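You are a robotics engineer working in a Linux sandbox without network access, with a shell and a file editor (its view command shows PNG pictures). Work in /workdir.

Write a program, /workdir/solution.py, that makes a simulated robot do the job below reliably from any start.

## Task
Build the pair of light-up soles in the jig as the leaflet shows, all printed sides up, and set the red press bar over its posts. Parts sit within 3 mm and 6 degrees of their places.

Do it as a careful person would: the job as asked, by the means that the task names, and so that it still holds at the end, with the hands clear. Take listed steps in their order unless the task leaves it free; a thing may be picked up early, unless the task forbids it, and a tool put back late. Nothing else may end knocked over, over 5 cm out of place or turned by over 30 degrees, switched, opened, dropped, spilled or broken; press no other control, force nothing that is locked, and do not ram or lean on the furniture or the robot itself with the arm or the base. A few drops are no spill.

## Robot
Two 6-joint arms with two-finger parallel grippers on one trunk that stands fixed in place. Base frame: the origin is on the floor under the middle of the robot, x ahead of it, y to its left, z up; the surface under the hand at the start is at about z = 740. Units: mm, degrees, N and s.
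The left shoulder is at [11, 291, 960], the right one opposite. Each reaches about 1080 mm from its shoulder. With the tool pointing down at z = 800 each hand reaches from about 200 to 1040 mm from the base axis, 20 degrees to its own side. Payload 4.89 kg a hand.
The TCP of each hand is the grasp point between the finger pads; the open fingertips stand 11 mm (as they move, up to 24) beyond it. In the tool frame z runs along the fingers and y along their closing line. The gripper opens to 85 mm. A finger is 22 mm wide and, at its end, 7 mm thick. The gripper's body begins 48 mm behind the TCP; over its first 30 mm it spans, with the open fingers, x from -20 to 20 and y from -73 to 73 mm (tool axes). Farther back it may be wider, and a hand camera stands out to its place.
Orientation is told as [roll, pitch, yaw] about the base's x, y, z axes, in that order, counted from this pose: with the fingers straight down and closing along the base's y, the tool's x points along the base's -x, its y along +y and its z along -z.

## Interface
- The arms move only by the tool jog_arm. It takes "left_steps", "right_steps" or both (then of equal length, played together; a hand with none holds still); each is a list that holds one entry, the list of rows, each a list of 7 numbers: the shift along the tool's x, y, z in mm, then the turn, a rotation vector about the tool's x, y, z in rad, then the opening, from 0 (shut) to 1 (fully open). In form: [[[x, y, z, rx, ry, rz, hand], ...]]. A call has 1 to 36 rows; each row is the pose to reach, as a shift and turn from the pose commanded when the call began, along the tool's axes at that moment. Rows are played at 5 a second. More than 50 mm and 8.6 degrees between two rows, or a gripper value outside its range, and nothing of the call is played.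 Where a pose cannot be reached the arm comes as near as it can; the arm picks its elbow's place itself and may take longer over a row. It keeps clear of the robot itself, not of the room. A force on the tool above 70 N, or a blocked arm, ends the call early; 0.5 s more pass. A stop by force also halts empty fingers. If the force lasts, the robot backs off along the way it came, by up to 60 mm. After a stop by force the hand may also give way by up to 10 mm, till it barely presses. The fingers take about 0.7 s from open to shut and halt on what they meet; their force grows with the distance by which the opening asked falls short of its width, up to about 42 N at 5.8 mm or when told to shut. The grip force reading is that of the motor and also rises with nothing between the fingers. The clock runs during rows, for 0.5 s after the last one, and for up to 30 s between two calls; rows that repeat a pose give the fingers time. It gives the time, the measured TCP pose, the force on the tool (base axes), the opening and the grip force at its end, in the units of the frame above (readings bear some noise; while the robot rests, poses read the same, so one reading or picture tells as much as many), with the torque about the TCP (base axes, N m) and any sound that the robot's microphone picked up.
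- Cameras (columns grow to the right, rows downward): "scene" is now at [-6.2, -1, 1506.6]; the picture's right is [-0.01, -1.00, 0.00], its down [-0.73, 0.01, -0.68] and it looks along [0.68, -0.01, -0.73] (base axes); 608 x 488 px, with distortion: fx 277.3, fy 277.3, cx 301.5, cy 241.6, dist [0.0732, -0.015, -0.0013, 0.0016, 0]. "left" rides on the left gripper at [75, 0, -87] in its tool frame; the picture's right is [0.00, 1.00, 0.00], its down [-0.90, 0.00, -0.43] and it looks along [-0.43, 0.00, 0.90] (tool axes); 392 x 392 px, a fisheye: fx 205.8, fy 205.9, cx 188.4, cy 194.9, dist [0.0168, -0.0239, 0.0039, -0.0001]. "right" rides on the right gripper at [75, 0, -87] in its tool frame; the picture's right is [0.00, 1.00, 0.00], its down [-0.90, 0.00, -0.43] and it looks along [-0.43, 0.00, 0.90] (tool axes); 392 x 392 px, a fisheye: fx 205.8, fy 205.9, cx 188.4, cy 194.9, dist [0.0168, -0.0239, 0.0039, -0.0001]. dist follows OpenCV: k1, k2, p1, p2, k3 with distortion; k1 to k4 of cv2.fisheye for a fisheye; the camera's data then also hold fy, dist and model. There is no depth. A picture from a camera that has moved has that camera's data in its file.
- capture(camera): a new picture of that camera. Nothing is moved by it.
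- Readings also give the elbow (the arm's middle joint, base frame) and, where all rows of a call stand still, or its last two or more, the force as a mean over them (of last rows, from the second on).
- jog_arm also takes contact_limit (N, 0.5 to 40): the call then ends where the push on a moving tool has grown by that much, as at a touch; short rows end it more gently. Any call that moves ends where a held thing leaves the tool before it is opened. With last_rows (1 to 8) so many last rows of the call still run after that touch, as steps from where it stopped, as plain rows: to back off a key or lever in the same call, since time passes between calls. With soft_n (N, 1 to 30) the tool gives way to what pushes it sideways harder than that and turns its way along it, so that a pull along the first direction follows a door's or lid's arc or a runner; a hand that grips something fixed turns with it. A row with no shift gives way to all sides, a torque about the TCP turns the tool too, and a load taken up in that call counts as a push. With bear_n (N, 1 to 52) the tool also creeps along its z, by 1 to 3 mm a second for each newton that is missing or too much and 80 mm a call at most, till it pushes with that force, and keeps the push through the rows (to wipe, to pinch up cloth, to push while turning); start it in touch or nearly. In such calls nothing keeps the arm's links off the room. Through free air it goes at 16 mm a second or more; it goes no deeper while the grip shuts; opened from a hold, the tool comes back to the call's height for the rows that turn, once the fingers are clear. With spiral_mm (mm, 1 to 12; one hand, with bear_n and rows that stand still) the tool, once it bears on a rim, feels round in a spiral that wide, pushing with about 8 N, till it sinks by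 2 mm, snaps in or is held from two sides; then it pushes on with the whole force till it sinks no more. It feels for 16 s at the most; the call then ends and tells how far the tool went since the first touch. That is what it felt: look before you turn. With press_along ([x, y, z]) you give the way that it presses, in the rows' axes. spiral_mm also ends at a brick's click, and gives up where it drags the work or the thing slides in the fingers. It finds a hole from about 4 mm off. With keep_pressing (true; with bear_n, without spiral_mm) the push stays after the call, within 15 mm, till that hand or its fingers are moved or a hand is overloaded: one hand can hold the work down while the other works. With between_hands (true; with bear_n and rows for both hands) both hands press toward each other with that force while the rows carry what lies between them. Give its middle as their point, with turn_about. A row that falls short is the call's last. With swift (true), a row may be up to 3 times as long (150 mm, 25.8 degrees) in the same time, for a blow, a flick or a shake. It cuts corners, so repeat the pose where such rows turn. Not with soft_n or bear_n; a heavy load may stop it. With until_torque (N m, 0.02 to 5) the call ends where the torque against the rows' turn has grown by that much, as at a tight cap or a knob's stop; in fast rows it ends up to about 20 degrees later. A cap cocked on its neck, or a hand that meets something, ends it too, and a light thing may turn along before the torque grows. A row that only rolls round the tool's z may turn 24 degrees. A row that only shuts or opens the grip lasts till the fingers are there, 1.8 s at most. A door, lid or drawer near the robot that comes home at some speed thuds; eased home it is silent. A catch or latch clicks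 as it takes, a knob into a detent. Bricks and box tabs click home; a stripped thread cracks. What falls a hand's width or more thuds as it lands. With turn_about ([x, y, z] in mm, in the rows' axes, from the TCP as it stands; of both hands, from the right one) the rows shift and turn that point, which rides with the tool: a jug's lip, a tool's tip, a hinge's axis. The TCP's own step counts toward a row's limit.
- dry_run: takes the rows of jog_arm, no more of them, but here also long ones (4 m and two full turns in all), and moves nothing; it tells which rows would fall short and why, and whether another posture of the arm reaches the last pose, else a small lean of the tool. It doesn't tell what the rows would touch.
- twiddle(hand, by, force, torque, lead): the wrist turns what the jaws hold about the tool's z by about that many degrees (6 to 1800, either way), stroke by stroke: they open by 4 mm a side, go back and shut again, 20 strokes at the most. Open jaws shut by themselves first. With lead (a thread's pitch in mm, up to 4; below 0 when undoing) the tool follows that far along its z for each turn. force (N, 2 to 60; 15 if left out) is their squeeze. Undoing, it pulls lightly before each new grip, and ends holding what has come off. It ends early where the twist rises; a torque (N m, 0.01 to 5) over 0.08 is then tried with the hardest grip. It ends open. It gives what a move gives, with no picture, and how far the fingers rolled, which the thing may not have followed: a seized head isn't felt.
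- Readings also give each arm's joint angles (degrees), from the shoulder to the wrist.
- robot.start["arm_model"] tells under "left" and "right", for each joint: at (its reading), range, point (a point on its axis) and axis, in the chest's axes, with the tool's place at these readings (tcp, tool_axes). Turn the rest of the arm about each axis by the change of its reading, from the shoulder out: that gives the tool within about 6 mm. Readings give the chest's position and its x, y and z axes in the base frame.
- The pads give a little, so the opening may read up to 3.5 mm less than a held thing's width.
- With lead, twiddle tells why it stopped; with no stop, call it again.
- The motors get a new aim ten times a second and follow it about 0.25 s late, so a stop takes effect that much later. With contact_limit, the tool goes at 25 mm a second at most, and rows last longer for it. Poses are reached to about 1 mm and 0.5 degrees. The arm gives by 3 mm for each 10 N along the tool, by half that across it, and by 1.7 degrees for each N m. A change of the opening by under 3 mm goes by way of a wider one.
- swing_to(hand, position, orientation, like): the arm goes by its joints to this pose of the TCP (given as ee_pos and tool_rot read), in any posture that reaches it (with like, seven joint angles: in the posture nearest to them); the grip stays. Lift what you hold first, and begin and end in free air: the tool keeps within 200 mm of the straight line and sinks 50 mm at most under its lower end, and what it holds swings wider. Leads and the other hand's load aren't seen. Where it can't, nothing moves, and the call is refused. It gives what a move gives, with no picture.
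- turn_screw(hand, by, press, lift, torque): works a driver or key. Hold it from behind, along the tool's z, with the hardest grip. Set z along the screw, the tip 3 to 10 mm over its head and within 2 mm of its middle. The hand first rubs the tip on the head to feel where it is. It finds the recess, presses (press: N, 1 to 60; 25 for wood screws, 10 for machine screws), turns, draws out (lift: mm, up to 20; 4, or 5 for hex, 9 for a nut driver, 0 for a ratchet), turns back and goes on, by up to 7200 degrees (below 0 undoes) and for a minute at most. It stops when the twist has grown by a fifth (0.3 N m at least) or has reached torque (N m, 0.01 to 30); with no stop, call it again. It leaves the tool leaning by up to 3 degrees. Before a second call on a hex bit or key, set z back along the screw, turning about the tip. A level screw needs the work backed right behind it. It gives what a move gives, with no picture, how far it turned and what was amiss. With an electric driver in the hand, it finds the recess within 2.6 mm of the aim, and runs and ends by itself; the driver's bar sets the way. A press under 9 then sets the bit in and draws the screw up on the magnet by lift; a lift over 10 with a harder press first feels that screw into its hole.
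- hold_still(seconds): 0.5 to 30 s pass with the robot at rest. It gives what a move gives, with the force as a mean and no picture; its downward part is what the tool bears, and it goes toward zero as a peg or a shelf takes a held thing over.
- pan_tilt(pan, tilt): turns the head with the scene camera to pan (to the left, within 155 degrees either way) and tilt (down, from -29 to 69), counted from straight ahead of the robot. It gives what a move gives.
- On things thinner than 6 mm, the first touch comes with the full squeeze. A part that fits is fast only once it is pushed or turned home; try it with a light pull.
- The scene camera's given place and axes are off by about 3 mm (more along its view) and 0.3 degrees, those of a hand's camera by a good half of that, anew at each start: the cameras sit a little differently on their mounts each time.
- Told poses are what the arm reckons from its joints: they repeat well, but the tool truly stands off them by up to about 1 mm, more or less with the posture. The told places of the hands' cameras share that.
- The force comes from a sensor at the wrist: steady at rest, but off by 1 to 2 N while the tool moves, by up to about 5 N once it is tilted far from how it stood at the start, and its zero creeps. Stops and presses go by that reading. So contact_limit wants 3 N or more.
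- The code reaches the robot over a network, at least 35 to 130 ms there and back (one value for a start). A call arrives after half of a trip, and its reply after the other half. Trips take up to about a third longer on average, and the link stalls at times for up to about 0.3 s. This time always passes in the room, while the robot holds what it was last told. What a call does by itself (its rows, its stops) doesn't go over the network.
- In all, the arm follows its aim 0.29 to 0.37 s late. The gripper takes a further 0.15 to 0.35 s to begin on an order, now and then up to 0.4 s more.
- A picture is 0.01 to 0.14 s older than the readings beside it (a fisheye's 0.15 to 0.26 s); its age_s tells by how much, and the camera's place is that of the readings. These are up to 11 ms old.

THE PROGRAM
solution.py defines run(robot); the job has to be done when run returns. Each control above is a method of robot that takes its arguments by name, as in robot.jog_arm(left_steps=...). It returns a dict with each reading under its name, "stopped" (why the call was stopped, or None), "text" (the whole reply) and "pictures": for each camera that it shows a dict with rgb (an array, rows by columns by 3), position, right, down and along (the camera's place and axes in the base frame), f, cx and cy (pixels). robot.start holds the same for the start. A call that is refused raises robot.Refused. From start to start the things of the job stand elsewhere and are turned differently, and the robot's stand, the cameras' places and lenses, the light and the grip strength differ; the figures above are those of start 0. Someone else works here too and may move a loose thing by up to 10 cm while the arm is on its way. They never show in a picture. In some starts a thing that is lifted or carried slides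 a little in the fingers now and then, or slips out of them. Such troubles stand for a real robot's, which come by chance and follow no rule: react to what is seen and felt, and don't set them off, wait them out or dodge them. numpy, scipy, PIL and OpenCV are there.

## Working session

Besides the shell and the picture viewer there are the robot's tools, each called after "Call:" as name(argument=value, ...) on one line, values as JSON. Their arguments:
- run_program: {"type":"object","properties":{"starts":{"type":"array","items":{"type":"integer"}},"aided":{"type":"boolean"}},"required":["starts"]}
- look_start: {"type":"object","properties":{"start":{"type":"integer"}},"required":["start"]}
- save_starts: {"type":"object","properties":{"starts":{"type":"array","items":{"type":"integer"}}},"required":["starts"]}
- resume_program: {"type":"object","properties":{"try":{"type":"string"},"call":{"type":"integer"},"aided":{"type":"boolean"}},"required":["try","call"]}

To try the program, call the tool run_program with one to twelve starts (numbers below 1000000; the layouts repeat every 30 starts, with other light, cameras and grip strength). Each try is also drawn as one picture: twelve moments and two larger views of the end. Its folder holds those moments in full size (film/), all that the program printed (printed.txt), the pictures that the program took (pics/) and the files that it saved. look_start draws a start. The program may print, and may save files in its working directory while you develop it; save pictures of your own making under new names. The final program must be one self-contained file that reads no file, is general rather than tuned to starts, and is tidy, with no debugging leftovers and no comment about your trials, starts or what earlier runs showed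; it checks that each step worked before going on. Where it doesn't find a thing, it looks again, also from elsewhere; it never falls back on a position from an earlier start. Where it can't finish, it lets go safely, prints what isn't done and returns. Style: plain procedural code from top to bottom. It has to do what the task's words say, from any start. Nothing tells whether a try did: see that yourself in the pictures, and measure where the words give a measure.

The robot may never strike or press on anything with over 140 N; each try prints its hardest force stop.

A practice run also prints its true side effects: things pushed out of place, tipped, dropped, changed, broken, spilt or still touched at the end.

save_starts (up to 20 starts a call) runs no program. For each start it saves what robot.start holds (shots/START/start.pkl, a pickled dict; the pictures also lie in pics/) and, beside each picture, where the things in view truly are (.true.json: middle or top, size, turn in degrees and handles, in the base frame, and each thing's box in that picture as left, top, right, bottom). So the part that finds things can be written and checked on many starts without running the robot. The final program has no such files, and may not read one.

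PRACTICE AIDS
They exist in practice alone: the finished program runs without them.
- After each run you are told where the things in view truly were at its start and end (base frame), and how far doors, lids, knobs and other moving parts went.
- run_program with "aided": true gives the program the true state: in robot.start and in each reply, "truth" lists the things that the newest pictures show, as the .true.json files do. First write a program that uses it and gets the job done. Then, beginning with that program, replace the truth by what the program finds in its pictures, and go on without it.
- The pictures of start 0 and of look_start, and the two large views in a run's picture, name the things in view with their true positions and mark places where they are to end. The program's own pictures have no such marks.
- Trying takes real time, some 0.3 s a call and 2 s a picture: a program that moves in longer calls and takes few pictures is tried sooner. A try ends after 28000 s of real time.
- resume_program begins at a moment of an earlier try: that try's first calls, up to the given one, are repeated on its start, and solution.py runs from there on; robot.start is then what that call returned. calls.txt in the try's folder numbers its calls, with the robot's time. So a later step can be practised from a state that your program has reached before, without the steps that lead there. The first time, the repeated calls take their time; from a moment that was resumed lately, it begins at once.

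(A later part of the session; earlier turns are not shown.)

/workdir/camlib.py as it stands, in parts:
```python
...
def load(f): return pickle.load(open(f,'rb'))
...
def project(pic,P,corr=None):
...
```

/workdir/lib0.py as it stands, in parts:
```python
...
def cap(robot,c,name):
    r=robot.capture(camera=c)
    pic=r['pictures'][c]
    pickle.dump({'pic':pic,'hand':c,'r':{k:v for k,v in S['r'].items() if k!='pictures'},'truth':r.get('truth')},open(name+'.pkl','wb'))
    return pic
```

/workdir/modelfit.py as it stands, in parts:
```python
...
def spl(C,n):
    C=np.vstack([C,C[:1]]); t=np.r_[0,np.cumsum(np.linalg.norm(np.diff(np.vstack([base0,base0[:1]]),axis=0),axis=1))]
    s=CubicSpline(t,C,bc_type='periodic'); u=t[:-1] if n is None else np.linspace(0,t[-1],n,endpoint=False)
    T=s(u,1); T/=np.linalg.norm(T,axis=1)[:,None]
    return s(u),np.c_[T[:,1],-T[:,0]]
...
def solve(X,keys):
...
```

View /workdir/v/m.png

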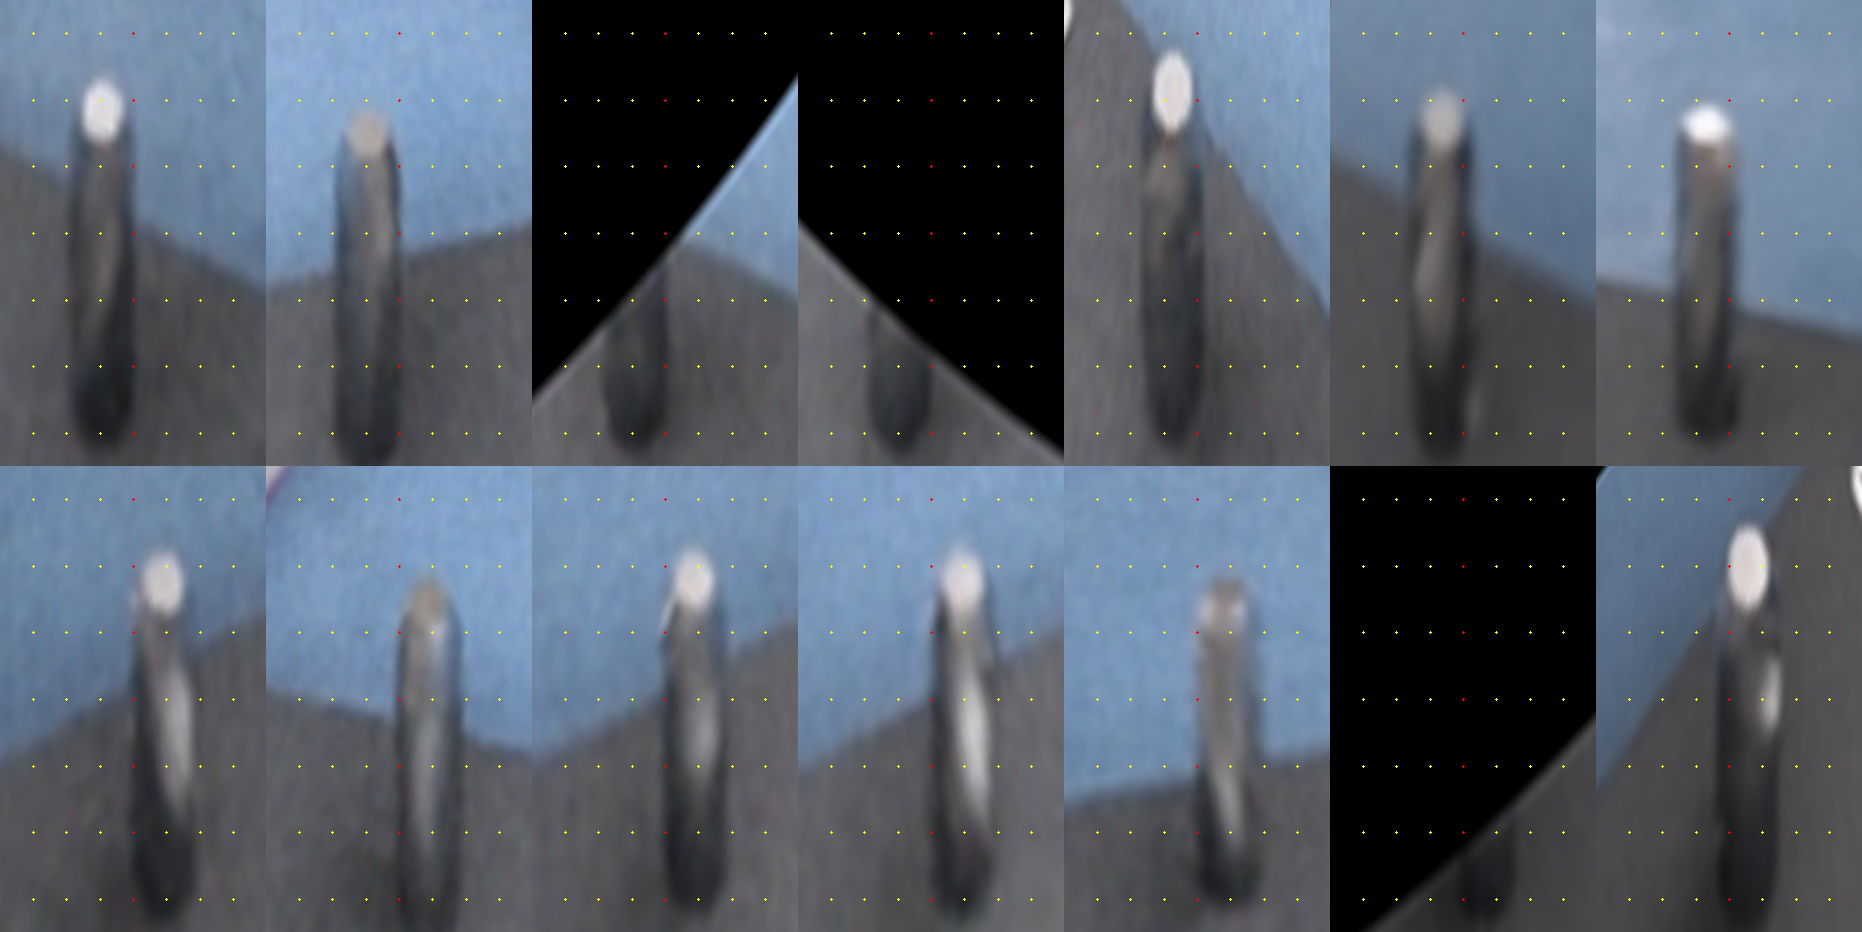

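View /workdir/v/m1.png

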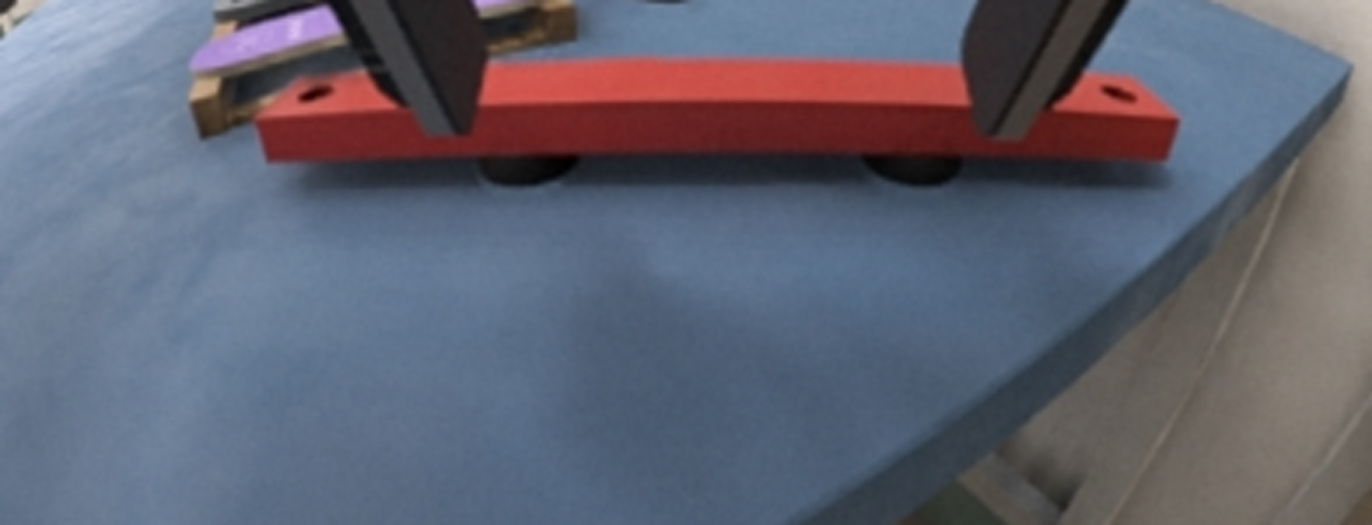

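```bash
cd /workdir; cat > truth.py <<'E'
import json,numpy as np
def things(s):
    seen={}
    for c in ['scene','left','right']:
        for t in json.load(open(f'shots/{s}/pics/000_{c}.true.json'))['things']:
            seen[(t['name'],tuple(t['centre']))]=t
    return list(seen.values())
E
python3 - <<'E'
from truth import *; from camlib import *
import modelfit as M
for s in range(30):
    T=things(s); d=load(f'shots/{s}/start.pkl')
    out=[]
    for t in T:
        if t['name'] in('wooden rest','leaflet'): continue
        c=np.array(t['centre'][:2]); rl=np.linalg.norm(c-[60,420]); rr=np.linalg.norm(c-[60,-420])
        if min(rl,rr)>880 or min(rl,rr)<400: out.append(f"{t['name'][:9]} {c.astype(int)} {rl:.0f}/{rr:.0f}")
    print(s,d['chest position'],d['arm_model']['left']['point'][0],out)
X=load('X.pkl'); B=M.base0+M.N0*X['d'][:,None]; print(np.round(B,1).tolist())
P,N=M.spl(B,2000)
for x in range(-60,50,5):
    k=P[:,1]>0; o=np.argsort(P[k,0]); o2=np.argsort(P[~k,0])
    a=np.interp(x,P[k][o,0],P[k][o,1]); b=np.interp(x,P[~k][o2,0],P[~k][o2,1]); print(x,round(a,2),round(b,2),round(a-b,2),end=' | ')
E
```

```text
0 [-0.1, 0.1, 959.9] [60.0, 420.0, 0.0] ['arch supp [ 927 -232] 1085/887', 'toe cushi [ 942 -307] 1143/889']
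1 [0.0, 0.1, 960.0] [60.0, 420.0, 0.0] ['toe cushi [ 936 -237] 1095/895']
2 [-0.1, -0.1, 959.9] [60.0, 420.0, 0.0] ['light mod [438 491] 385/986']
3 [-0.1, 0.0, 960.1] [60.0, 420.0, 0.0] []
4 [0.0, 0.0, 960.1] [60.0, 420.0, 0.0] ['toe cushi [ 926 -105] 1013/922']
5 [-0.0, 0.1, 959.9] [60.0, 420.0, 0.0] []
6 [0.0, -0.0, 960.0] [60.0, 420.0, 0.0] []
7 [0.0, 0.1, 960.0] [60.0, 420.0, 0.0] []
8 [-0.0, 0.1, 960.1] [60.0, 420.0, 0.0] []
9 [-0.2, -0.1, 960.0] [60.0, 420.0, 0.0] ['toe cushi [ 953 -189] 1081/922']
10 [0.0, -0.2, 960.2] [60.0, 420.0, 0.0] []
11 [-0.0, -0.1, 959.9] [60.0, 420.0, 0.0] []
12 [-0.1, 0.1, 959.9] [60.0, 420.0, 0.0] ['arch supp [929  87] 931/1006', 'toe cushi [872 -74] 950/883', 'toe cushi [1000    9] 1026/1033']
13 [0.1, 0.1, 960.0] [60.0, 420.0, 0.0] []
14 [-0.0, 0.2, 959.9] [60.0, 420.0, 0.0] ['light mod [853  10] 893/902']
15 [-0.1, -0.0, 960.0] [60.0, 420.0, 0.0] ['toe cushi [ 972 -253] 1133/927', 'arch supp [897  57] 912/963', 'toe cushi [ 988 -376] 1223/929']
16 [-0.1, 0.0, 959.9] [60.0, 420.0, 0.0] ['toe cushi [ 989 -101] 1065/982']
17 [-0.1, -0.1, 960.1] [60.0, 420.0, 0.0] ['light mod [443 345] 390/856', 'toe cushi [929 -48] 987/945']
18 [-0.1, 0.1, 960.0] [60.0, 420.0, 0.0] []
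19 [0.0, -0.1, 960.0] [60.0, 420.0, 0.0] []
20 [-0.1, -0.1, 960.2] [60.0, 420.0, 0.0] ['arch supp [ 973 -153] 1078/951']
21 [-0.2, -0.1, 960.0] [60.0, 420.0, 0.0] ['toe cushi [ 903 -129] 1006/892']
22 [-0.1, -0.1, 959.9] [60.0, 420.0, 0.0] []
23 [0.1, 0.2, 960.0] [60.0, 420.0, 0.0] []
24 [-0.1, 0.2, 959.8] [60.0, 420.0, 0.0] ['arch supp [861 -18] 913/896', 'toe cushi [889  38] 913/947', 'arch supp [1000  -54] 1053/1009']
25 [-0.2, -0.1, 960.0] [60.0, 420.0, 0.0] ['light mod [887  82] 893/967', 'arch supp [1005 -174] 1116/976', 'toe cushi [ 971 -305] 1164/918']
26 [0.2, -0.0, 959.9] [60.0, 420.0, 0.0] ['arch supp [ 961 -176] 1080/933']
27 [-0.1, -0.1, 960.1] [60.0, 420.0, 0.0] ['toe cushi [ 974 -229] 1121/934']
28 [-0.0, -0.0, 960.1] [60.0, 420.0, 0.0] ['toe cushi [883 -75] 960/892']
29 [-0.0, 0.0, 960.0] [60.0, 420.0, 0.0] []
[[80.2, -2.0], [77.6, 10.3], [70.7, 20.7], [60.2, 27.4], [47.9, 31.1], [35.0, 32.6], [19.9, 31.4], [4.9, 29.1], [-10.0, 26.9], [-25.0, 25.7], [-40.0, 25.4], [-55.0, 25.5], [-65.9, 23.6], [-74.2, 18.7], [-79.1, 10.2], [-80.2, -0.0], [-79.4, -10.3], [-74.8, -19.2], [-66.1, -24.2], [-55.0, -25.9], [-40.0, -25.2], [-25.0, -24.4], [-10.0, -24.9], [5.1, -27.5], [20.0, -30.7], [35.0, -32.5], [48.0, -32.2], [60.2, -29.6], [70.9, -24.0], [78.1, -14.6]]
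-60 25.02 -25.49 50.52 | -55 25.52 -25.86 51.38 | -50 25.64 -25.84 51.48 | -45 25.56 -25.59 51.15 | -40 25.44 -25.22 50.66 | -35 25.41 -24.86 50.26 | -30 25.49 -24.55 50.04 | -25 25.68 -24.36 50.04 | -20 25.99 -24.32 50.31 | -15 26.4 -24.49 50.89 | -10 26.94 -24.9 51.84 | -5 27.6 -25.57 53.16 | 0 28.34 -26.45 54.8 | 5 29.14 -27.49 56.62 | 10 29.94 -28.6 58.54 | 15 30.73 -29.7 60.42 | 20 31.46 -30.7 62.16 | 25 32.09 -31.53 63.62 | 30 32.52 -32.16 64.67 | 35 32.63 -32.54 65.17 | 40 32.35 -32.64 64.99 | 45 31.69 -32.45 64.14 | 
```

```bash
cd /workdir; python3 - <<'E'
from truth import *; from camlib import *
import collections
C=collections.defaultdict(list); tabs=[]
def feat(c):
    l=np.log(np.asarray(c,float)+4); return np.stack([l[...,0]-l[...,1],l[...,2]-l[...,1],l.mean(-1)],-1)
for s in range(40):
    d=load(f'shots/{s}/start.pkl')
    for cn,p in d['pictures'].items():
        F=feat(cv2.GaussianBlur(p['rgb'],(0,0),.7)); 
        m=(F[...,1]-F[...,0]>.3)&(F[...,2]>3.8)&(F[...,1]>.1)
        if m.sum()<3000: continue
        t=np.median(F[m],0); tabs.append(t); F=feat(p['rgb'])
        for th in json.load(open(f'shots/{s}/pics/000_{cn}.true.json'))['things']:
            n=th['name'].replace('left ','').replace('right ',''); a=np.radians(th['yaw']); c=np.array(th['centre'][:2])
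            pts={'outsole':[('white',0,15,9),('pocket',0,40,6)],'midsole':[('gray',0,14,23)],'insole':[('purple',0,20,20)],'toe cushion':[('orange',0,0,12)],'arch support':[('black',0,0,12)],'light module':[('green',8,0,12),('lightmid',0,0,12)],'press bar':[('red',0,0,24)],'wooden rest':[('wood',0,62,16)]}.get(n,[])
            for k,x,y,z in pts:
                P=np.array([c[0]+x*np.cos(a)-y*np.sin(a),c[1]+x*np.sin(a)+y*np.cos(a),740+z]); u=np.round(project(p,P)).astype(int)
                if 0<=u[0]<F.shape[1] and 0<=u[1]<F.shape[0]: C[k,cn=='scene'].append(F[u[1],u[0]]-t)
print('table',np.percentile(tabs,[0,10,50,90,100],axis=0).T.round(2).tolist())
for k in sorted(C): print(k,len(C[k]),*np.percentile(C[k],[10,50,90],axis=0).T)
# per pixel spread on the table and jig colours
for n in ['L_jig0','R_jig0','L_midL0']:
    p=load(f'runs/005_start0/{n}.pkl')['pic']; F=feat(cv2.GaussianBlur(p['rgb'],(0,0),.7)); m=(F[...,1]-F[...,0]>.3)&(F[...,2]>3.8)&(F[...,1]>.1); t=np.median(F[m],0)
    print(n,'table',*np.percentile(F[m]-t,[2,50,98],axis=0).T)
    for k,P in [('jig',(664,50,753)),('cav',(664,102,748)),('cav2',(620,0,748)),('shadow',(590,398,756))]:
        u=np.round(project(p,np.array(P,float))).astype(int)
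        if 0<=u[0]<392 and 0<=u[1]<392: print('  ',k,F[u[1],u[0]]-t,end='')
    print()
E
```

```text
table [[-0.33, -0.28, -0.24, -0.2, -0.18], [0.17, 0.21, 0.23, 0.26, 0.3], [4.52, 4.59, 4.78, 4.91, 5.2]]
('black', False) 158 [0.1  0.2  0.25] [-0.19 -0.13 -0.04] [-1.05 -0.82 -0.49]
('black', True) 80 [0.07 0.16 0.22] [-0.14 -0.06  0.02] [-1.16 -0.9  -0.79]
('gray', False) 122 [0.17 0.18 0.19] [-0.17 -0.17 -0.16] [-0.01  0.1   0.2 ]
('gray', True) 80 [0.19 0.2  0.22] [-0.19 -0.17 -0.14] [-0.21  0.05  0.14]
('green', False) 127 [-0.28 -0.05  0.17] [-0.39 -0.27 -0.11] [-0.44 -0.11  0.19]
('green', True) 80 [-0.35 -0.08  0.07] [-0.41 -0.28 -0.13] [-0.64 -0.23  0.27]
('lightmid', False) 127 [-0.01  0.14  0.21] [-0.28 -0.24 -0.19] [-0.16  0.34  0.49]
('lightmid', True) 80 [-0.2   0.03  0.12] [-0.37 -0.3  -0.26] [-0.37  0.08  0.47]
('orange', False) 152 [0.25 0.78 0.8 ] [-1.19 -1.13 -0.19] [-1.01 -0.11  0.  ]
('orange', True) 80 [0.75 0.82 0.85] [-1.19 -1.08 -0.8 ] [-0.19 -0.08  0.02]
('pocket', False) 138 [0.32 0.34 0.36] [0.08 0.13 0.14] [-0.02  0.17  0.26]
('pocket', True) 80 [0.33 0.36 0.38] [0.03 0.12 0.15] [0.05 0.16 0.25]
('purple', False) 113 [0.38 0.39 0.41] [0.19 0.2  0.22] [0.19 0.29 0.38]
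('purple', True) 80 [0.42 0.43 0.45] [0.21 0.22 0.24] [0.19 0.31 0.36]
('red', False) 58 [1.1  1.23 1.26] [-0.32 -0.3  -0.25] [-0.48 -0.37 -0.22]
('red', True) 40 [1.23 1.29 1.32] [-0.34 -0.31 -0.24] [-0.49 -0.39 -0.32]
('white', False) 138 [0.24 0.25 0.26] [-0.19 -0.18 -0.17] [0.36 0.55 0.63]
('white', True) 80 [0.27 0.28 0.3 ] [-0.19 -0.16 -0.1 ] [0.31 0.53 0.63]
('wood', False) 100 [0.36 0.43 0.46] [-0.56 -0.49 -0.33] [-0.54 -0.16  0.09]
('wood', True) 59 [0.36 0.46 0.54] [-0.67 -0.49 -0.35] [-0.77 -0.51 -0.19]
L_jig0 table [-0.04  0.    0.06] [-0.03  0.    0.04] [-0.42  0.    0.19]
   jig [ 0.2  -0.15 -0.33]   cav [ 0.23 -0.21  0.5 ]   cav2 [ 0.21 -0.2   0.69]
R_jig0 table [-0.03  0.    0.05] [-0.03  0.    0.03] [-0.41  0.    0.3 ]
   jig [ 0.21 -0.16 -0.29]   cav [ 0.23 -0.21  0.57]   cav2 [ 0.2  -0.2   0.76]
L_midL0 table [-0.04  0.    0.06] [-0.03  0.    0.03] [-0.85  0.    0.18]
   jig [ 0.2  -0.14 -0.48]   cav [ 0.24 -0.22  0.11]   shadow [ 0.18 -0.16  0.19]
```

```bash
cd /workdir; python3 - <<'E'
from camlib import *
import modelfit as M
X=load('X.pkl')
for i,d in enumerate(M.views):
    h=d['hand']; print(d['f'][16:-4],np.round(d['r'][h+'_ee_pos']).astype(int),round(d['r'][h+'_tool_rot'][2]),X[f'v{i}'],end=' | ' if i%2==0 else '\n')
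E
```

```text
L_insR0 [674 466 827] -20 [-0.05 -0.03 -0.08] | L_insR1 [628 483 802] -20 [ 0.06  0.04 -0.01]
L_insR2 [578 422 812] -110 [-0.06 -0.06  0.13] | L_insR3 [595 468 802] -110 [ 0.07 -0.04  0.15]
L_insR4 [613 515 802] 70 [-0.02  0.1  -0.04] | L_jig0 [740  50 882] 0 [-0.26  0.1  -0.25]
L_jig1 [680  50 843] 0 [ 0.19  0.03 -0.  ] | L_jig2 [718  -3 873] -45 [-0.11  0.04  0.1 ]
L_jig3 [665 -25 873] -90 [-0.25  0.06 -0.19] | L_jig4 [665  35 843] -90 [-0.03  0.29  0.06]
L_jig5 [612  -3 873] -135 [-0.14  0.23 -0.2 ] | L_jig6 [649  33 872] 162 [0.12 0.06 0.31]
L_light0 [841 367 802] -20 [0.1  0.14 0.27] | L_light1 [794 384 777] -20 [ 0.06 -0.    0.04]
L_light2 [744 322 787] -110 [ 0.09 -0.1   0.04] | L_light3 [762 370 777] -110 [-0.25 -0.08 -0.08]
L_light4 [780 417 777] 70 [-0.15  0.06 -0.08] | L_midL0 [646 376 828] -20 [-0.04 -0.14  0.09]
L_midL1 [600 394 802] -20 [ 0.01 -0.13  0.03] | L_midL2 [550 332 812] -110 [ 0.03  0.09 -0.03]
L_midL3 [567 380 802] -110 [0.15 0.08 0.11] | L_midL4 [584 426 802] 70 [-0.15  0.05  0.13]
L_outR0 [838 205 827] -20 [ 0.06 -0.13 -0.41] | L_outR1 [791 222 802] -20 [-0.52  0.09 -0.8 ]
L_outR2 [742 160 812] -110 [ 0.14 -0.21 -0.  ] | L_outR3 [760 208 802] -110 [-0.19  0.14 -0.11]
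L_outR4 [777 254 802] 70 [ 0.05  0.03 -0.05] | R_arch0 [ 840 -351  804] 0 [-0.01  0.06  0.2 ]
R_arch1 [ 790 -351  779] 0 [ 0.04 -0.26  0.08] | R_arch2 [ 765 -276  789] 90 [-0.16  0.02  0.  ]
R_arch3 [ 765 -326  778] 90 [-0.02  0.11 -0.7 ] | R_arch4 [ 765 -376  778] -90 [ 0.12 -0.05 -0.14]
R_bar0 [ 773 -503  849] 0 [ 0.   -0.05  0.03] | R_bar1 [ 724 -504  824] 0 [-0.01  0.06  0.05]
R_bar2 [ 698 -429  834] 90 [-0.01  0.26 -0.15] | R_bar3 [ 699 -478  824] 90 [ 0.03 -0.09 -0.02]
R_bar4 [ 699 -528  824] -90 [-0.01 -0.05  0.03] | R_insL0 [ 714 -348  828] 0 [ 0.03 -0.04  0.04]
R_insL1 [ 664 -349  804] 0 [-0.   -0.04  0.14] | R_insL2 [ 639 -273  814] 90 [-0.08  0.11 -0.11]
R_insL3 [ 639 -323  804] 90 [-0.06 -0.15  0.08] | R_insL4 [ 639 -373  804] -90 [ 0.16  0.12 -0.05]
R_jig0 [740  50 882] 0 [ 1.36 -0.16 -0.11] | R_jig1 [680  50 843] 0 [ 1.69 -0.2   0.15]
R_jig2 [718 103 873] 45 [ 1.54 -0.49  0.04] | R_jig3 [665 126 873] 90 [ 1.61 -0.24 -0.06]
R_jig4 [665  65 843] 90 [ 1.51 -0.08 -0.02] | R_jig5 [612 103 873] 135 [ 1.56 -0.15 -0.23]
R_jig6 [653  63 872] -155 [1.46 0.25 0.23] | R_midR0 [ 719 -255  829] 0 [ 0.06 -0.12  0.04]
R_midR1 [ 669 -256  804] 0 [-0.05  0.22 -0.21] | R_midR2 [ 644 -181  813] 90 [-0.04 -0.15  0.01]
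R_midR3 [ 644 -230  804] 90 [ 0.06  0.16 -0.11] | R_midR4 [ 644 -280  803] -90 [-0.02 -0.03 -0.01]
R_outL2 [746 -72 813] 90 [-0.13 -0.01 -0.  ] | R_outL3 [ 746 -122  803] 90 [0.04 0.07 0.08]
R_outL4 [ 746 -172  803] -90 [ 0.07 -0.06  0.03] | 
```

```bash
mkdir -p /workdir/src; cd /workdir; cat > src/a_shapes.py <<'E'
"""Build the pair of light-up soles in the jig and set the press bar over its posts.

The head camera finds the things roughly. The hand cameras measure them by fitting their known
outlines to the edges in the pictures: before each grasp, in the fingers, and in their seats.

A pose is [x, y, z, yaw, pitch, roll] in mm and degrees. A part's frame lies in the middle of its
underside, x along its length (to the toe). A hand's frame lies in the TCP, z up along the fingers,
y along their closing line, with the camera on the -x side.
"""
import itertools

import cv2
import numpy as np
from scipy.interpolate import CubicSpline
from scipy.ndimage import gaussian_filter1d
from scipy.spatial.transform import Rotation

# ---------------------------------------------------------------- the things

TABLE = 740.0
SIDES = {'left': 1, 'right': -1}
STEPS = ['outsole', 'light module', 'arch support', 'toe cushion', 'midsole', 'insole', 'press bar']
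SOLES = ('outsole', 'midsole', 'insole')
HEIGHT = {'outsole': 19.0, 'light module': 11.8, 'arch support': 12.0, 'toe cushion': 12.0,
          'midsole': 7.0, 'insole': 4.5, 'press bar': 24.0, 'jig': 13.0, 'leaflet': 0.0}
# Outline of the left insole; the other layers and the jig's cavities follow it at a distance.
SOLE = np.array([
    (80.2, -2.0), (77.6, 10.3), (70.7, 20.7), (60.2, 27.4), (47.9, 31.1), (35.0, 32.6), (19.9, 31.4),
    (4.9, 29.1), (-10.0, 26.9), (-25.0, 25.7), (-40.0, 25.4), (-55.0, 25.5), (-65.9, 23.6),
    (-74.2, 18.7), (-79.1, 10.2), (-80.2, 0.0), (-79.4, -10.3), (-74.8, -19.2), (-66.1, -24.2),
    (-55.0, -25.9), (-40.0, -25.2), (-25.0, -24.4), (-10.0, -24.9), (5.1, -27.5), (20.0, -30.7),
    (35.0, -32.5), (48.0, -32.2), (60.2, -29.6), (70.9, -24.0), (78.1, -14.6)])
# Inserts: half length, half width and corner radius, and the middle of the pocket in a left sole.
INSERTS = {'light module': (13.9, 10.9, 3.3), 'arch support': (17.8, 7.9, 7.9),
           'toe cushion': (16.9, 16.9, 16.9)}
POCKETS = {'light module': (-53.7, -0.6), 'arch support': (-10.9, -0.6), 'toe cushion': (39.9, -0.6)}
POCKET_FLOOR, OUTSOLE_FLOOR = 4.0, 9.0
CAVITY_Y, CAVITY_FLOOR = 52.5, 8.0
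POST_X, POST_Y, POST_TOP = -45.0, 112.0, 57.0
REST_TOP = 16.0
LEAFLET_HALF, LEAFLET_TOP, LEAFLET_SLOPE = 210.0, 265.0, 0.5


def frame(x, y, z, yaw=0.0, pitch=0.0, roll=0.0):
    """The 4 x 4 matrix of a pose."""
    matrix = np.eye(4)
    matrix[:3, :3] = Rotation.from_euler('ZYX', [yaw, pitch, roll], degrees=True).as_matrix()
    matrix[:3, 3] = x, y, z
    return matrix


def numbers(matrix):
    """The pose of a 4 x 4 matrix."""
    return np.r_[matrix[:3, 3], Rotation.from_matrix(matrix[:3, :3]).as_euler('ZYX', degrees=True)]


def within(outer, inner):
    """The pose `inner`, given in the frame of `outer`, in the frame that `outer` is given in."""
    return numbers(frame(*outer) @ frame(*inner))


def relative(outer, pose):
    """The pose in the frame of `outer`."""
    return numbers(np.linalg.inv(frame(*outer)) @ frame(*pose))


def carry(pose, points):
    """Points given in the frame of the pose, in the frame that the pose is given in."""
    matrix = frame(*pose)
    return np.asarray(points, float) @ matrix[:3, :3].T + matrix[:3, 3]


def wrap(angle, period=360.0):
    return (angle + period / 2) % period - period / 2


def at_height(points, z):
    return np.c_[points, np.broadcast_to(z, len(points))]


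def sole_outline(side='left', grow=0.0, y=0.0):
    """Points and outward normals round a sole."""
    closed = np.vstack([SOLE, SOLE[:1]])
    along = np.r_[0, np.cumsum(np.linalg.norm(np.diff(closed, axis=0), axis=1))]
    curve = CubicSpline(along, closed, bc_type='periodic')
    stations = np.linspace(0, along[-1], 130, endpoint=False)
    normals = curve(stations, 1)[:, ::-1] * [1, -1]
    normals /= np.linalg.norm(normals, axis=1)[:, None]
    mirror = [1, SIDES[side]]
    return (curve(stations) + grow * normals + [0, y]) * mirror, normals * mirror


def box_outline(half_x, half_y, radius, middle=(0, 0), grow=0.0, spacing=2.0):
    """Points and outward normals round a box with rounded corners."""
    corners = np.array([(1, 1), (-1, 1), (-1, -1), (1, -1)]) * [half_x - radius, half_y - radius]
    points, normals = [], []
    for k in range(4):
        arc = np.radians(90 * k + np.linspace(0, 90, 2 + int(1.6 * (radius + grow) / spacing)))
        run = corners[(k + 1) % 4] - corners[k]
        shares = np.linspace(0, 1, 2 + int(np.linalg.norm(run) / spacing))[1:-1]
        angles = np.r_[arc, np.full(len(shares), arc[-1])]
        outward = np.c_[np.cos(angles), np.sin(angles)]
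        points.append(corners[k] + np.outer(np.r_[0 * arc, shares], run) + (radius + grow) * outward)
        normals.append(outward)
    return np.vstack(points) + middle, np.vstack(normals)


def pocket_outline(insert, side='left', grow=0.0):
    return box_outline(*INSERTS[insert], np.multiply(POCKETS[insert], [1, SIDES[side]]), grow)


def footprint(kind, side='left', grow=0.0):
    """Points and outward normals round a part."""
    if kind in SOLES:
        return sole_outline(side, grow + (3.9 if kind == 'outsole' else 0.0))
    if kind == 'press bar':
        return box_outline(125.7, 14.0, 0.5, grow=grow, spacing=3.0)
    return box_outline(*INSERTS[kind], grow=grow, spacing=1.5)


# Mixes of red, green and blue that fall off across an edge, from a thing to what surrounds it.
BRIGHTER, ANY_CHANGE = (0.33, 0.33, 0.33), (0.0, 0.0, 0.0)
TINT = {'light module': (-0.5, 1.0, -0.5), 'arch support': (-0.2, -0.3, -0.5),
        'toe cushion': (0.5, 0.0, -0.5), 'insole': (0.5, -1.0, 0.5), 'press bar': (0.7, -0.7, 0.0)}


def edge_model(kind, side='left', filled=()):
    """The edges of a thing, a row for each point: x, y, the normal, the height of the edge where
    the wall under it faces the camera and where it does not (nan: unused), and the colour mix."""
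    rows = []

    def add(outline, facing, averted, mix, hole=False):
        points, normals = outline
        rest = np.tile([facing, averted, *mix], (len(points), 1))
        rows.append(np.c_[points, -normals if hole else normals, rest])

    top = HEIGHT[kind]
    if kind == 'jig':
        for cavity in SIDES:
            add(sole_outline(cavity, 4.74, CAVITY_Y), CAVITY_FLOOR, top, np.negative(BRIGHTER), hole=True)
        add(box_outline(99.8, 129.6, 8.0, spacing=8.0), np.nan, top, (0.7, 0.0, -0.7))
    elif kind == 'outsole':
        add(footprint(kind, side), np.nan, top, BRIGHTER)
        add(sole_outline(side, 0.6), top, top, BRIGHTER, hole=True)
        for insert in INSERTS:
            if insert not in filled:
                add(pocket_outline(insert, side, 0.25), np.nan, OUTSOLE_FLOOR, BRIGHTER, hole=True)
                add(pocket_outline(insert, side, 0.25), POCKET_FLOOR, np.nan, (-0.5, 1.0, -0.5), hole=True)
    elif kind == 'midsole':
        add(footprint(kind, side), np.nan, top, ANY_CHANGE)
        for insert in INSERTS:
            add(pocket_outline(insert, side, 0.85), np.nan, top, ANY_CHANGE, hole=True)
    elif kind == 'insole':
        add(footprint(kind, side, 0.13), top, top, TINT[kind])
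    elif kind == 'press bar':
        add(footprint(kind), 8.0, top, TINT[kind])
        for y in (-POST_Y, POST_Y):
            add(box_outline(5.5, 5.5, 5.5, (y, 0), spacing=1.5), top, top, TINT[kind], hole=True)
    else:
        add(footprint(kind), 0.0, top, TINT[kind])
    return np.vstack(rows)


def pattern(kind):
    """A thing from above, as patches: colour, weight, outlines of the patch, outlines cut from it."""
    if kind == 'leaflet':
        def strip(x0, x1, y0, y1):
            return np.array([(x0, y0), (x1, y0), (x1, y1), (x0, y1)], float)
        half = LEAFLET_HALF
        sheet = [strip(0, 40, -half, half)]
        return [('pale', 0.4, sheet, []), ('table', -0.6, sheet, []),
                ('table', 0.3, [strip(-25, 0, -half, half)], []),
                ('table', 0.3, [strip(0, 40, half + 5, half + 45), strip(0, 40, -half - 45, -half - 5)], [])]
    if kind == 'jig':
        plate = [box_outline(100, 130, 8)[0]]
        cavities = [sole_outline(side, 4.0, CAVITY_Y)[0] for side in SIDES]
        return [('dark', 0.6, plate, cavities), ('pale', 0.4, cavities, []), ('dark', -0.4, cavities, []),
                ('dark', -0.3, [box_outline(100, 130, 8, grow=15)[0]], plate)]
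    body = [footprint(kind)[0]]
    ring = [footprint(kind, grow=12.0)[0]], [footprint(kind, grow=3.0)[0]]
    pockets = [pocket_outline(insert)[0] for insert in INSERTS]
    if kind == 'outsole':
        return [('pale', 0.6, body, pockets), ('purple', 0.4, pockets, []), ('pale', -0.2, pockets, []),
                ('purple', -0.4, body, pockets), ('pale', -0.4, *ring)]
    if kind == 'midsole':
        return [('pale', 1.0, body, pockets), ('pale', -0.7, pockets, []), ('purple', -0.7, pockets, []),
                ('pale', -0.4, *ring)]
    colour = {'light module': 'green', 'arch support': 'black', 'toe cushion': 'orange',
              'insole': 'purple', 'press bar': 'red'}[kind]
    return [(colour, 1.0, body, []), (colour, -1.0, *ring)]


E
cat > src/b_sight.py <<'E'
# ---------------------------------------------------------------- pictures

TABLE_COLOUR = np.array([95.0, 120.0, 152.0])
# How far the fingertips stand beyond the TCP, by opening.
TIP_REACH = ([0, 9, 21, 34.5, 47, 59, 72.4, 85.2], [23.6, 23.9, 23.7, 22.8, 21.0, 18.6, 15.1, 10.5])
# The turn after which a thing looks the same, and the turn between two trials of its pattern.
SYMMETRY = {'light module': 180, 'arch support': 180, 'toe cushion': 15, 'press bar': 180}
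TRIAL_TURN = {'light module': 15, 'arch support': 15, 'toe cushion': 15, 'press bar': 3, 'leaflet': 2, 'jig': 3}


def tip_reach(gap):
    return float(np.interp(gap, *TIP_REACH))


def project(view, points):
    """Pixels of points in the base frame."""
    camera, k = view['camera'], view['dist']
    x, y, z = np.moveaxis((points - camera[:3, 3]) @ camera[:3, :3], -1, 0)
    if view['model'] == 'fisheye':
        radius = np.maximum(np.hypot(x, y), 1e-9)
        angle = np.arctan2(radius, z)
        bent = np.minimum(angle, 1.4) ** 2
        scale = angle * (1 + bent * (k[0] + bent * (k[1] + bent * (k[2] + bent * k[3])))) / radius
        u, v = x * scale, y * scale
    else:
        x, y = x / np.maximum(z, 1.0), y / np.maximum(z, 1.0)
        r2 = np.minimum(x * x + y * y, 3.0)
        scale = 1 + r2 * (k[0] + r2 * (k[1] + r2 * k[4]))
        u = x * scale + 2 * k[2] * x * y + k[3] * (r2 + 2 * x * x)
        v = y * scale + 2 * k[3] * x * y + k[2] * (r2 + 2 * y * y)
    return np.stack([view['f'] * u + view['cx'], view['fy'] * v + view['cy']], -1)


def sample(image, pixels, method=cv2.INTER_LINEAR):
    pixels = np.clip(pixels, -1e3, 1e4).astype(np.float32)
    return cv2.remap(image, pixels[..., 0], pixels[..., 1], method)


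def cover(view, mask, points):
    """Clear the mask where the hull of the points shows."""
    pixels = np.clip(project(view, points), -2e3, 2e3)
    cv2.fillConvexPoly(mask, cv2.convexHull(np.round(pixels).astype(np.int32)), 0)


def gripper_blocks(gap):
    """Clouds of points, in the hand's frame, whose hulls hold the gripper."""
    tip, half = -tip_reach(gap), gap / 2
    boxes = [((-38, 38), (-42, 42), (48, 90))]
    for s in (1, -1):
        boxes += [((-11.5, 11.5), (s * (half - 0.5), s * (half + 8.5)), (tip - 0.5, tip + 40)),
                  ((-20, 20), (s * (half - 4), s * (half + 34)), (tip + 36, tip + 62)),
                  ((-20, 20), (s * 5, s * (half + 20)), (tip + 50, 70))]
    return [np.array(list(itertools.product(*(np.linspace(*span, 4) for span in box)))) for box in boxes]


def log_colour(image):
    """Redness, blueness and brightness on a log scale."""
    red, green, blue = np.moveaxis(np.log(np.maximum(image, 0) + 4.0), -1, 0)
    return red - green, blue - green, (red + green + blue) / 3


def make_view(picture, mount=np.zeros(6), hand_pose=None, gap=85.0, leaflet=None):
    """A picture with its colours set by the table's, the camera's place corrected by `mount`, and a
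    mask of the pixels that show neither the gripper nor the leaflet's print."""
    view = {key: picture[key] for key in ('f', 'fy', 'cx', 'cy', 'dist', 'model')}
    view['told'] = np.eye(4)
    view['told'][:3, :3] = Rotation.from_matrix(
        np.array([picture['right'], picture['down'], picture['along']], float).T).as_matrix()
    view['told'][:3, 3] = picture['position']
    view['camera'] = view['told'] @ frame(*mount)
    image = np.asarray(picture['rgb'], np.float32)
    redness, blueness, brightness = log_colour(cv2.GaussianBlur(image, (0, 0), 1.0))
    table = (blueness - redness > 0.3) & (blueness > 0.1) & (brightness > 3.8)
    if table.sum() > 1000:
        image = image * (TABLE_COLOUR / np.median(image[table], axis=0)).astype(np.float32)
    view['image'] = image
    clear = np.ones(image.shape[:2], np.uint8)
    if hand_pose is not None:
        rows, columns = np.indices(clear.shape)
        lens = np.hypot(columns - view['cx'], rows - view['cy']) > 1.03 * view['f']
        clear[lens] = 0
        for block in gripper_blocks(gap):
            cover(view, clear, carry(hand_pose, block))
    if leaflet is not None:
        for y in np.linspace(-LEAFLET_HALF, LEAFLET_HALF, 7)[:-1]:
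            cover(view, clear, carry(leaflet, [(z * LEAFLET_SLOPE, y + dy, z) for dy in (0, LEAFLET_HALF / 3)
                                               for z in np.linspace(8, LEAFLET_TOP, 6)]))
    view['clear'] = clear
    return view


def colour_layer(view, colour):
    """How much each pixel has the colour, from 0 to 1."""
    image = view['image'] if view['model'] != 'fisheye' else cv2.GaussianBlur(view['image'], (0, 0), 0.8)
    red, blue, bright = (a - b for a, b in zip(log_colour(image), log_colour(TABLE_COLOUR)))

    def ramp(value, low, high):
        return np.clip((value - low) / (high - low), 0, 1)

    table = ramp(np.hypot(red, blue), 0.17, 0.09)
    grey = ramp(np.hypot(red - 0.21, blue + 0.18), 0.19, 0.11)
    layer = {
        'table': lambda: table,
        'pale': lambda: grey * ramp(bright, -0.45, -0.2),
        'dark': lambda: grey * ramp(bright, 0.1, -0.15),
        'black': lambda: ramp(bright, -0.4, -0.7) * ramp(red - blue, 0.03, 0.15) * ramp(red - blue, 0.75, 0.55)
        * ramp(red, -0.05, 0.05),
        'purple': lambda: ramp(red + blue, 0.2, 0.4) * ramp(blue, -0.08, 0.04),
        'green': lambda: ramp(-red - blue, 0.15, 0.4) * ramp(red, 0.2, 0.1),
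        'orange': lambda: ramp(blue, -0.6, -0.85) * ramp(red, 0.55, 0.68) * ramp(bright, -0.7, -0.45),
        'red': lambda: ramp(red, 0.7, 1.0) * ramp(blue, -0.75, -0.55),
    }[colour]()
    return (layer * view['clear']).astype(np.float32)


def ground_grid(low, high, z, cell):
    """Points of a level grid, x along the rows."""
    x, y = np.meshgrid(np.arange(low[0], high[0], cell), np.arange(low[1], high[1], cell), indexing='ij')
    return np.stack([x, y, np.full_like(x, z)], -1)


def pattern_kernel(patches, yaw, cell):
    """The patches turned by yaw and drawn as one weighted kernel for each colour."""
    size = int(max(np.linalg.norm(o, axis=1).max() for patch in patches for o in patch[2]) / cell) + 1
    turn = frame(0, 0, 0, yaw)[:2, :2].T
    kernels = {}
    for colour, weight, outlines, cuts in patches:
        fine = np.zeros((3 * (2 * size + 1),) * 2, np.uint8)
        for shapes, value in ((outlines, 255), (cuts, 0)):
            for outline in shapes:
                pixels = (outline @ turn / cell + size)[:, ::-1] * 3 + 1
                cv2.fillPoly(fine, [np.round(pixels).astype(np.int32)], value)
        patch = cv2.resize(fine, (2 * size + 1,) * 2, interpolation=cv2.INTER_AREA).astype(np.float32)
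        kernels[colour] = kernels.get(colour, 0) + patch * (weight / patch.sum())
    return kernels


def detect(view, kind, low, high, cell, base=0.0, count=5):
    """The best matches of a thing's pattern between two corners on the table, for a thing that
    stands `base` above it: (score, pose), the best first. A perfect match scores about 1."""
    patches = pattern(kind)
    margin = max(np.linalg.norm(o, axis=1).max() for patch in patches for o in patch[2])
    grid = ground_grid(np.subtract(low, margin), np.add(high, margin), TABLE + base + 0.7 * HEIGHT[kind], cell)
    pixels = project(view, grid)
    maps = {colour: sample(colour_layer(view, colour), pixels) for colour in {patch[0] for patch in patches}}
    step = TRIAL_TURN.get(kind, 6)
    yaws = np.arange(-44, 45, step) if kind in ('jig', 'leaflet') else np.arange(0, SYMMETRY.get(kind, 360), step)
    scores = np.array([sum(cv2.filter2D(maps[colour], -1, kernel, borderType=cv2.BORDER_CONSTANT)
                           for colour, kernel in pattern_kernel(patches, yaw, cell).items()) for yaw in yaws])
    best = np.where(((grid[..., :2] >= low) & (grid[..., :2] <= high)).all(-1), scores.max(0), -1.0)
    matches = []
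    for _ in range(count):
        i, j = np.unravel_index(best.argmax(), best.shape)
        pose = np.array([*grid[i, j, :2], TABLE + base, wrap(yaws[scores[:, i, j].argmax()]), 0, 0])
        matches.append((float(best[i, j]), pose))
        best[np.linalg.norm(grid[..., :2] - pose[:2], axis=-1) < max(18.0, 0.6 * margin)] = -1.0
    return matches


def trace_edges(view, model, pose, reach):
    """Search `reach` pixels across each edge point in sight for the edge in the picture. Gives the
    points, the pixels found, the directions of search, and which searches found an edge."""
    eye = relative(pose, view['camera'][:3, 3])[:2]
    facing = ((eye - model[:, :2]) * model[:, 2:4]).sum(1) > 0
    points = at_height(model[:, :2], np.where(facing, model[:, 4], model[:, 5]))
    model, points = model[np.isfinite(points[:, 2])], points[np.isfinite(points[:, 2])]
    pixels = project(view, carry(pose, points))
    outward = project(view, carry(pose, points + at_height(0.1 * model[:, 2:4], 0))) - pixels
    along = project(view, carry(pose, points + at_height(0.1 * model[:, [3, 2]] * [1, -1], 0))) - pixels
    across = along[:, ::-1] * [1, -1] / np.maximum(np.linalg.norm(along, axis=1), 1e-9)[:, None]
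    across *= np.where((across * outward).sum(1) < 0, -1, 1)[:, None]
    offsets = np.arange(-reach - 1.5, reach + 1.6, 0.5)
    lines = pixels[:, None] + offsets[:, None] * across[:, None]
    in_sight = sample(view['clear'], lines, cv2.INTER_NEAREST).all(1)
    fall = -2 * gaussian_filter1d(sample(view['image'], lines, cv2.INTER_CUBIC), 1.0, axis=1, order=1)
    mix = model[:, 6:]
    strength = np.where(mix.any(1)[:, None], (fall * mix[:, None]).sum(2), np.linalg.norm(fall, axis=2) / 1.7)
    before, middle, after = strength[:, 2:-4], strength[:, 3:-3], strength[:, 4:-2]
    peaks = np.where((middle > before) & (middle >= after) & (middle > 2.5), middle, 0.0)
    pick = np.arange(len(peaks)), (peaks * np.exp(-0.5 * (offsets[3:-3] / reach) ** 2)).argmax(1)
    curve = np.minimum(before[pick] - 2 * middle[pick] + after[pick], -1e-6)
    shift = offsets[3:-3][pick[1]] + np.clip(0.25 * (before[pick] - after[pick]) / curve, -0.5, 0.5)
    found = pixels + shift[:, None] * across
    return points[in_sight], found[in_sight], across[in_sight], peaks[pick][in_sight] > 0


def fit(views, model, guess, spread, mount_spread=None, reaches=(6, 4, 2.5, 1.5, 1.5)):
    """Fit a thing's pose to the edges in the views; `spread` tells how far each of its numbers may be
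    from the guess. With `mount_spread` the camera's mount is fitted too, and its six numbers follow
    the pose's. Also gives the quality: the share of the edges in sight that lie where they should."""
    start, spread = np.array(guess, float), np.array(spread, float)
    if mount_spread is not None:
        start, spread = np.r_[start, np.zeros(6)], np.r_[spread, mount_spread]

    def placed(values):
        if mount_spread is None:
            return views
        return [dict(view, camera=view['told'] @ frame(*values[6:])) for view in views]

    def misses(values, traces):
        return np.concatenate([((project(view, carry(values[:6], points)) - found) * across).sum(1)
                               for view, (points, found, across, _) in zip(placed(values), traces)])

    values = start.copy()
    for reach in reaches:
        traces = [trace_edges(view, model, values[:6], reach) for view in placed(values)]
        hit = np.concatenate([trace[3] for trace in traces])
        if hit.sum() < 12:
            return values, 0.0
        miss = misses(values, traces)
        slopes = np.array([misses(values + 0.01 * unit, traces) - miss for unit in np.eye(len(values))]).T / 0.01
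        trust = 10.0 * min(1.0, 40.0 * len(views) / hit.sum())
        change = np.zeros(len(values))
        for scale in np.geomspace(reach / 2, max(0.35, reach / 6), 6):
            weights = trust * hit / (1 + ((miss + slopes @ change) / scale) ** 2)
            change = -np.linalg.solve(slopes.T @ (weights[:, None] * slopes) + np.diag(spread ** -2.0),
                                      slopes.T @ (weights * miss) + (values - start) / spread ** 2)
        values = values + change
    return values, float(np.mean(hit * np.exp(-0.5 * (misses(values, traces) / 0.45) ** 2)))


E
cat src/a_shapes.py src/b_sight.py > per.py
cat > t_scene.py <<'E'
from per import *
from truth import things
import pickle,time,collections,sys
res=collections.defaultdict(list)
for s in range(0,40):
    pic=pickle.load(open(f'shots/{s}/start.pkl','rb'))['pictures']['scene']; T=things(s)
    t0=time.time(); v=make_view(pic)
    lf=detect(v,'leaflet',(700,-200),(1100,450),5,count=1)[0]; jg=detect(v,'jig',(400,-200),(900,450),4,count=1)[0]
    v=make_view(pic,leaflet=lf[1])
    tl=[t for t in T if t['name']=='leaflet']
    line=f"{s} jig {jg[0]:.2f} {jg[1][[0,1,3]].round().astype(int)} leaf {lf[0]:.2f} {lf[1][[0,1,3]].round().astype(int)}"+(f" true {tl[0]['centre'][0]-96} {tl[0]['centre'][1]} {tl[0]['yaw']+90}" if tl else '')
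    for k in STEPS:
        tr=[t for t in T if k in t['name']]
        M=detect(v,k,(380,-600),(1060,760),3,base=16 if k in('midsole','insole') else 0)
        for t in tr:
            d=[np.linalg.norm(m[1][:2]-t['centre'][:2]) for m in M]; i=int(np.argmin(d))
            if d[i]<20:
                res[k,'hit'].append(M[i][0]); res[k,'err'].append(d[i]); res[k,'yaw'].append(abs(wrap(M[i][1][3]-t['yaw']-(0 if k=='press bar' else 90),SYMMETRY.get(k,360))))
            if d[i]>=20 or i>=len(tr): line+=f" [{k} rank {i} d {d[i]:.0f}]"
        res[k,'false'].append(max([m[0] for m in M if min(np.linalg.norm(m[1][:2]-t['centre'][:2]) for t in tr)>25]))
    if s<30: print(line)
print(time.time()-t0)
for k in sorted(res): print(k,np.percentile(res[k],[0,10,50,90,100]).round(2))
E
python3 t_scene.py
```

```text
0 jig 0.88 [668  52   1] leaf 0.86 [902  57   0]Traceback (most recent call last):
  File "/workdir/t_scene.py", line 20, in <module>
    res[k,'false'].append(max([m[0] for m in M if min(np.linalg.norm(m[1][:2]-t['centre'][:2]) for t in tr)>25]))
                          ~~~^^^^^^^^^^^^^^^^^^^^^^^^^^^^^^^^^^^^^^^^^^^^^^^^^^^^^^^^^^^^^^^^^^^^^^^^^^^^^^^^^^^
ValueError: max() iterable argument is empty
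```

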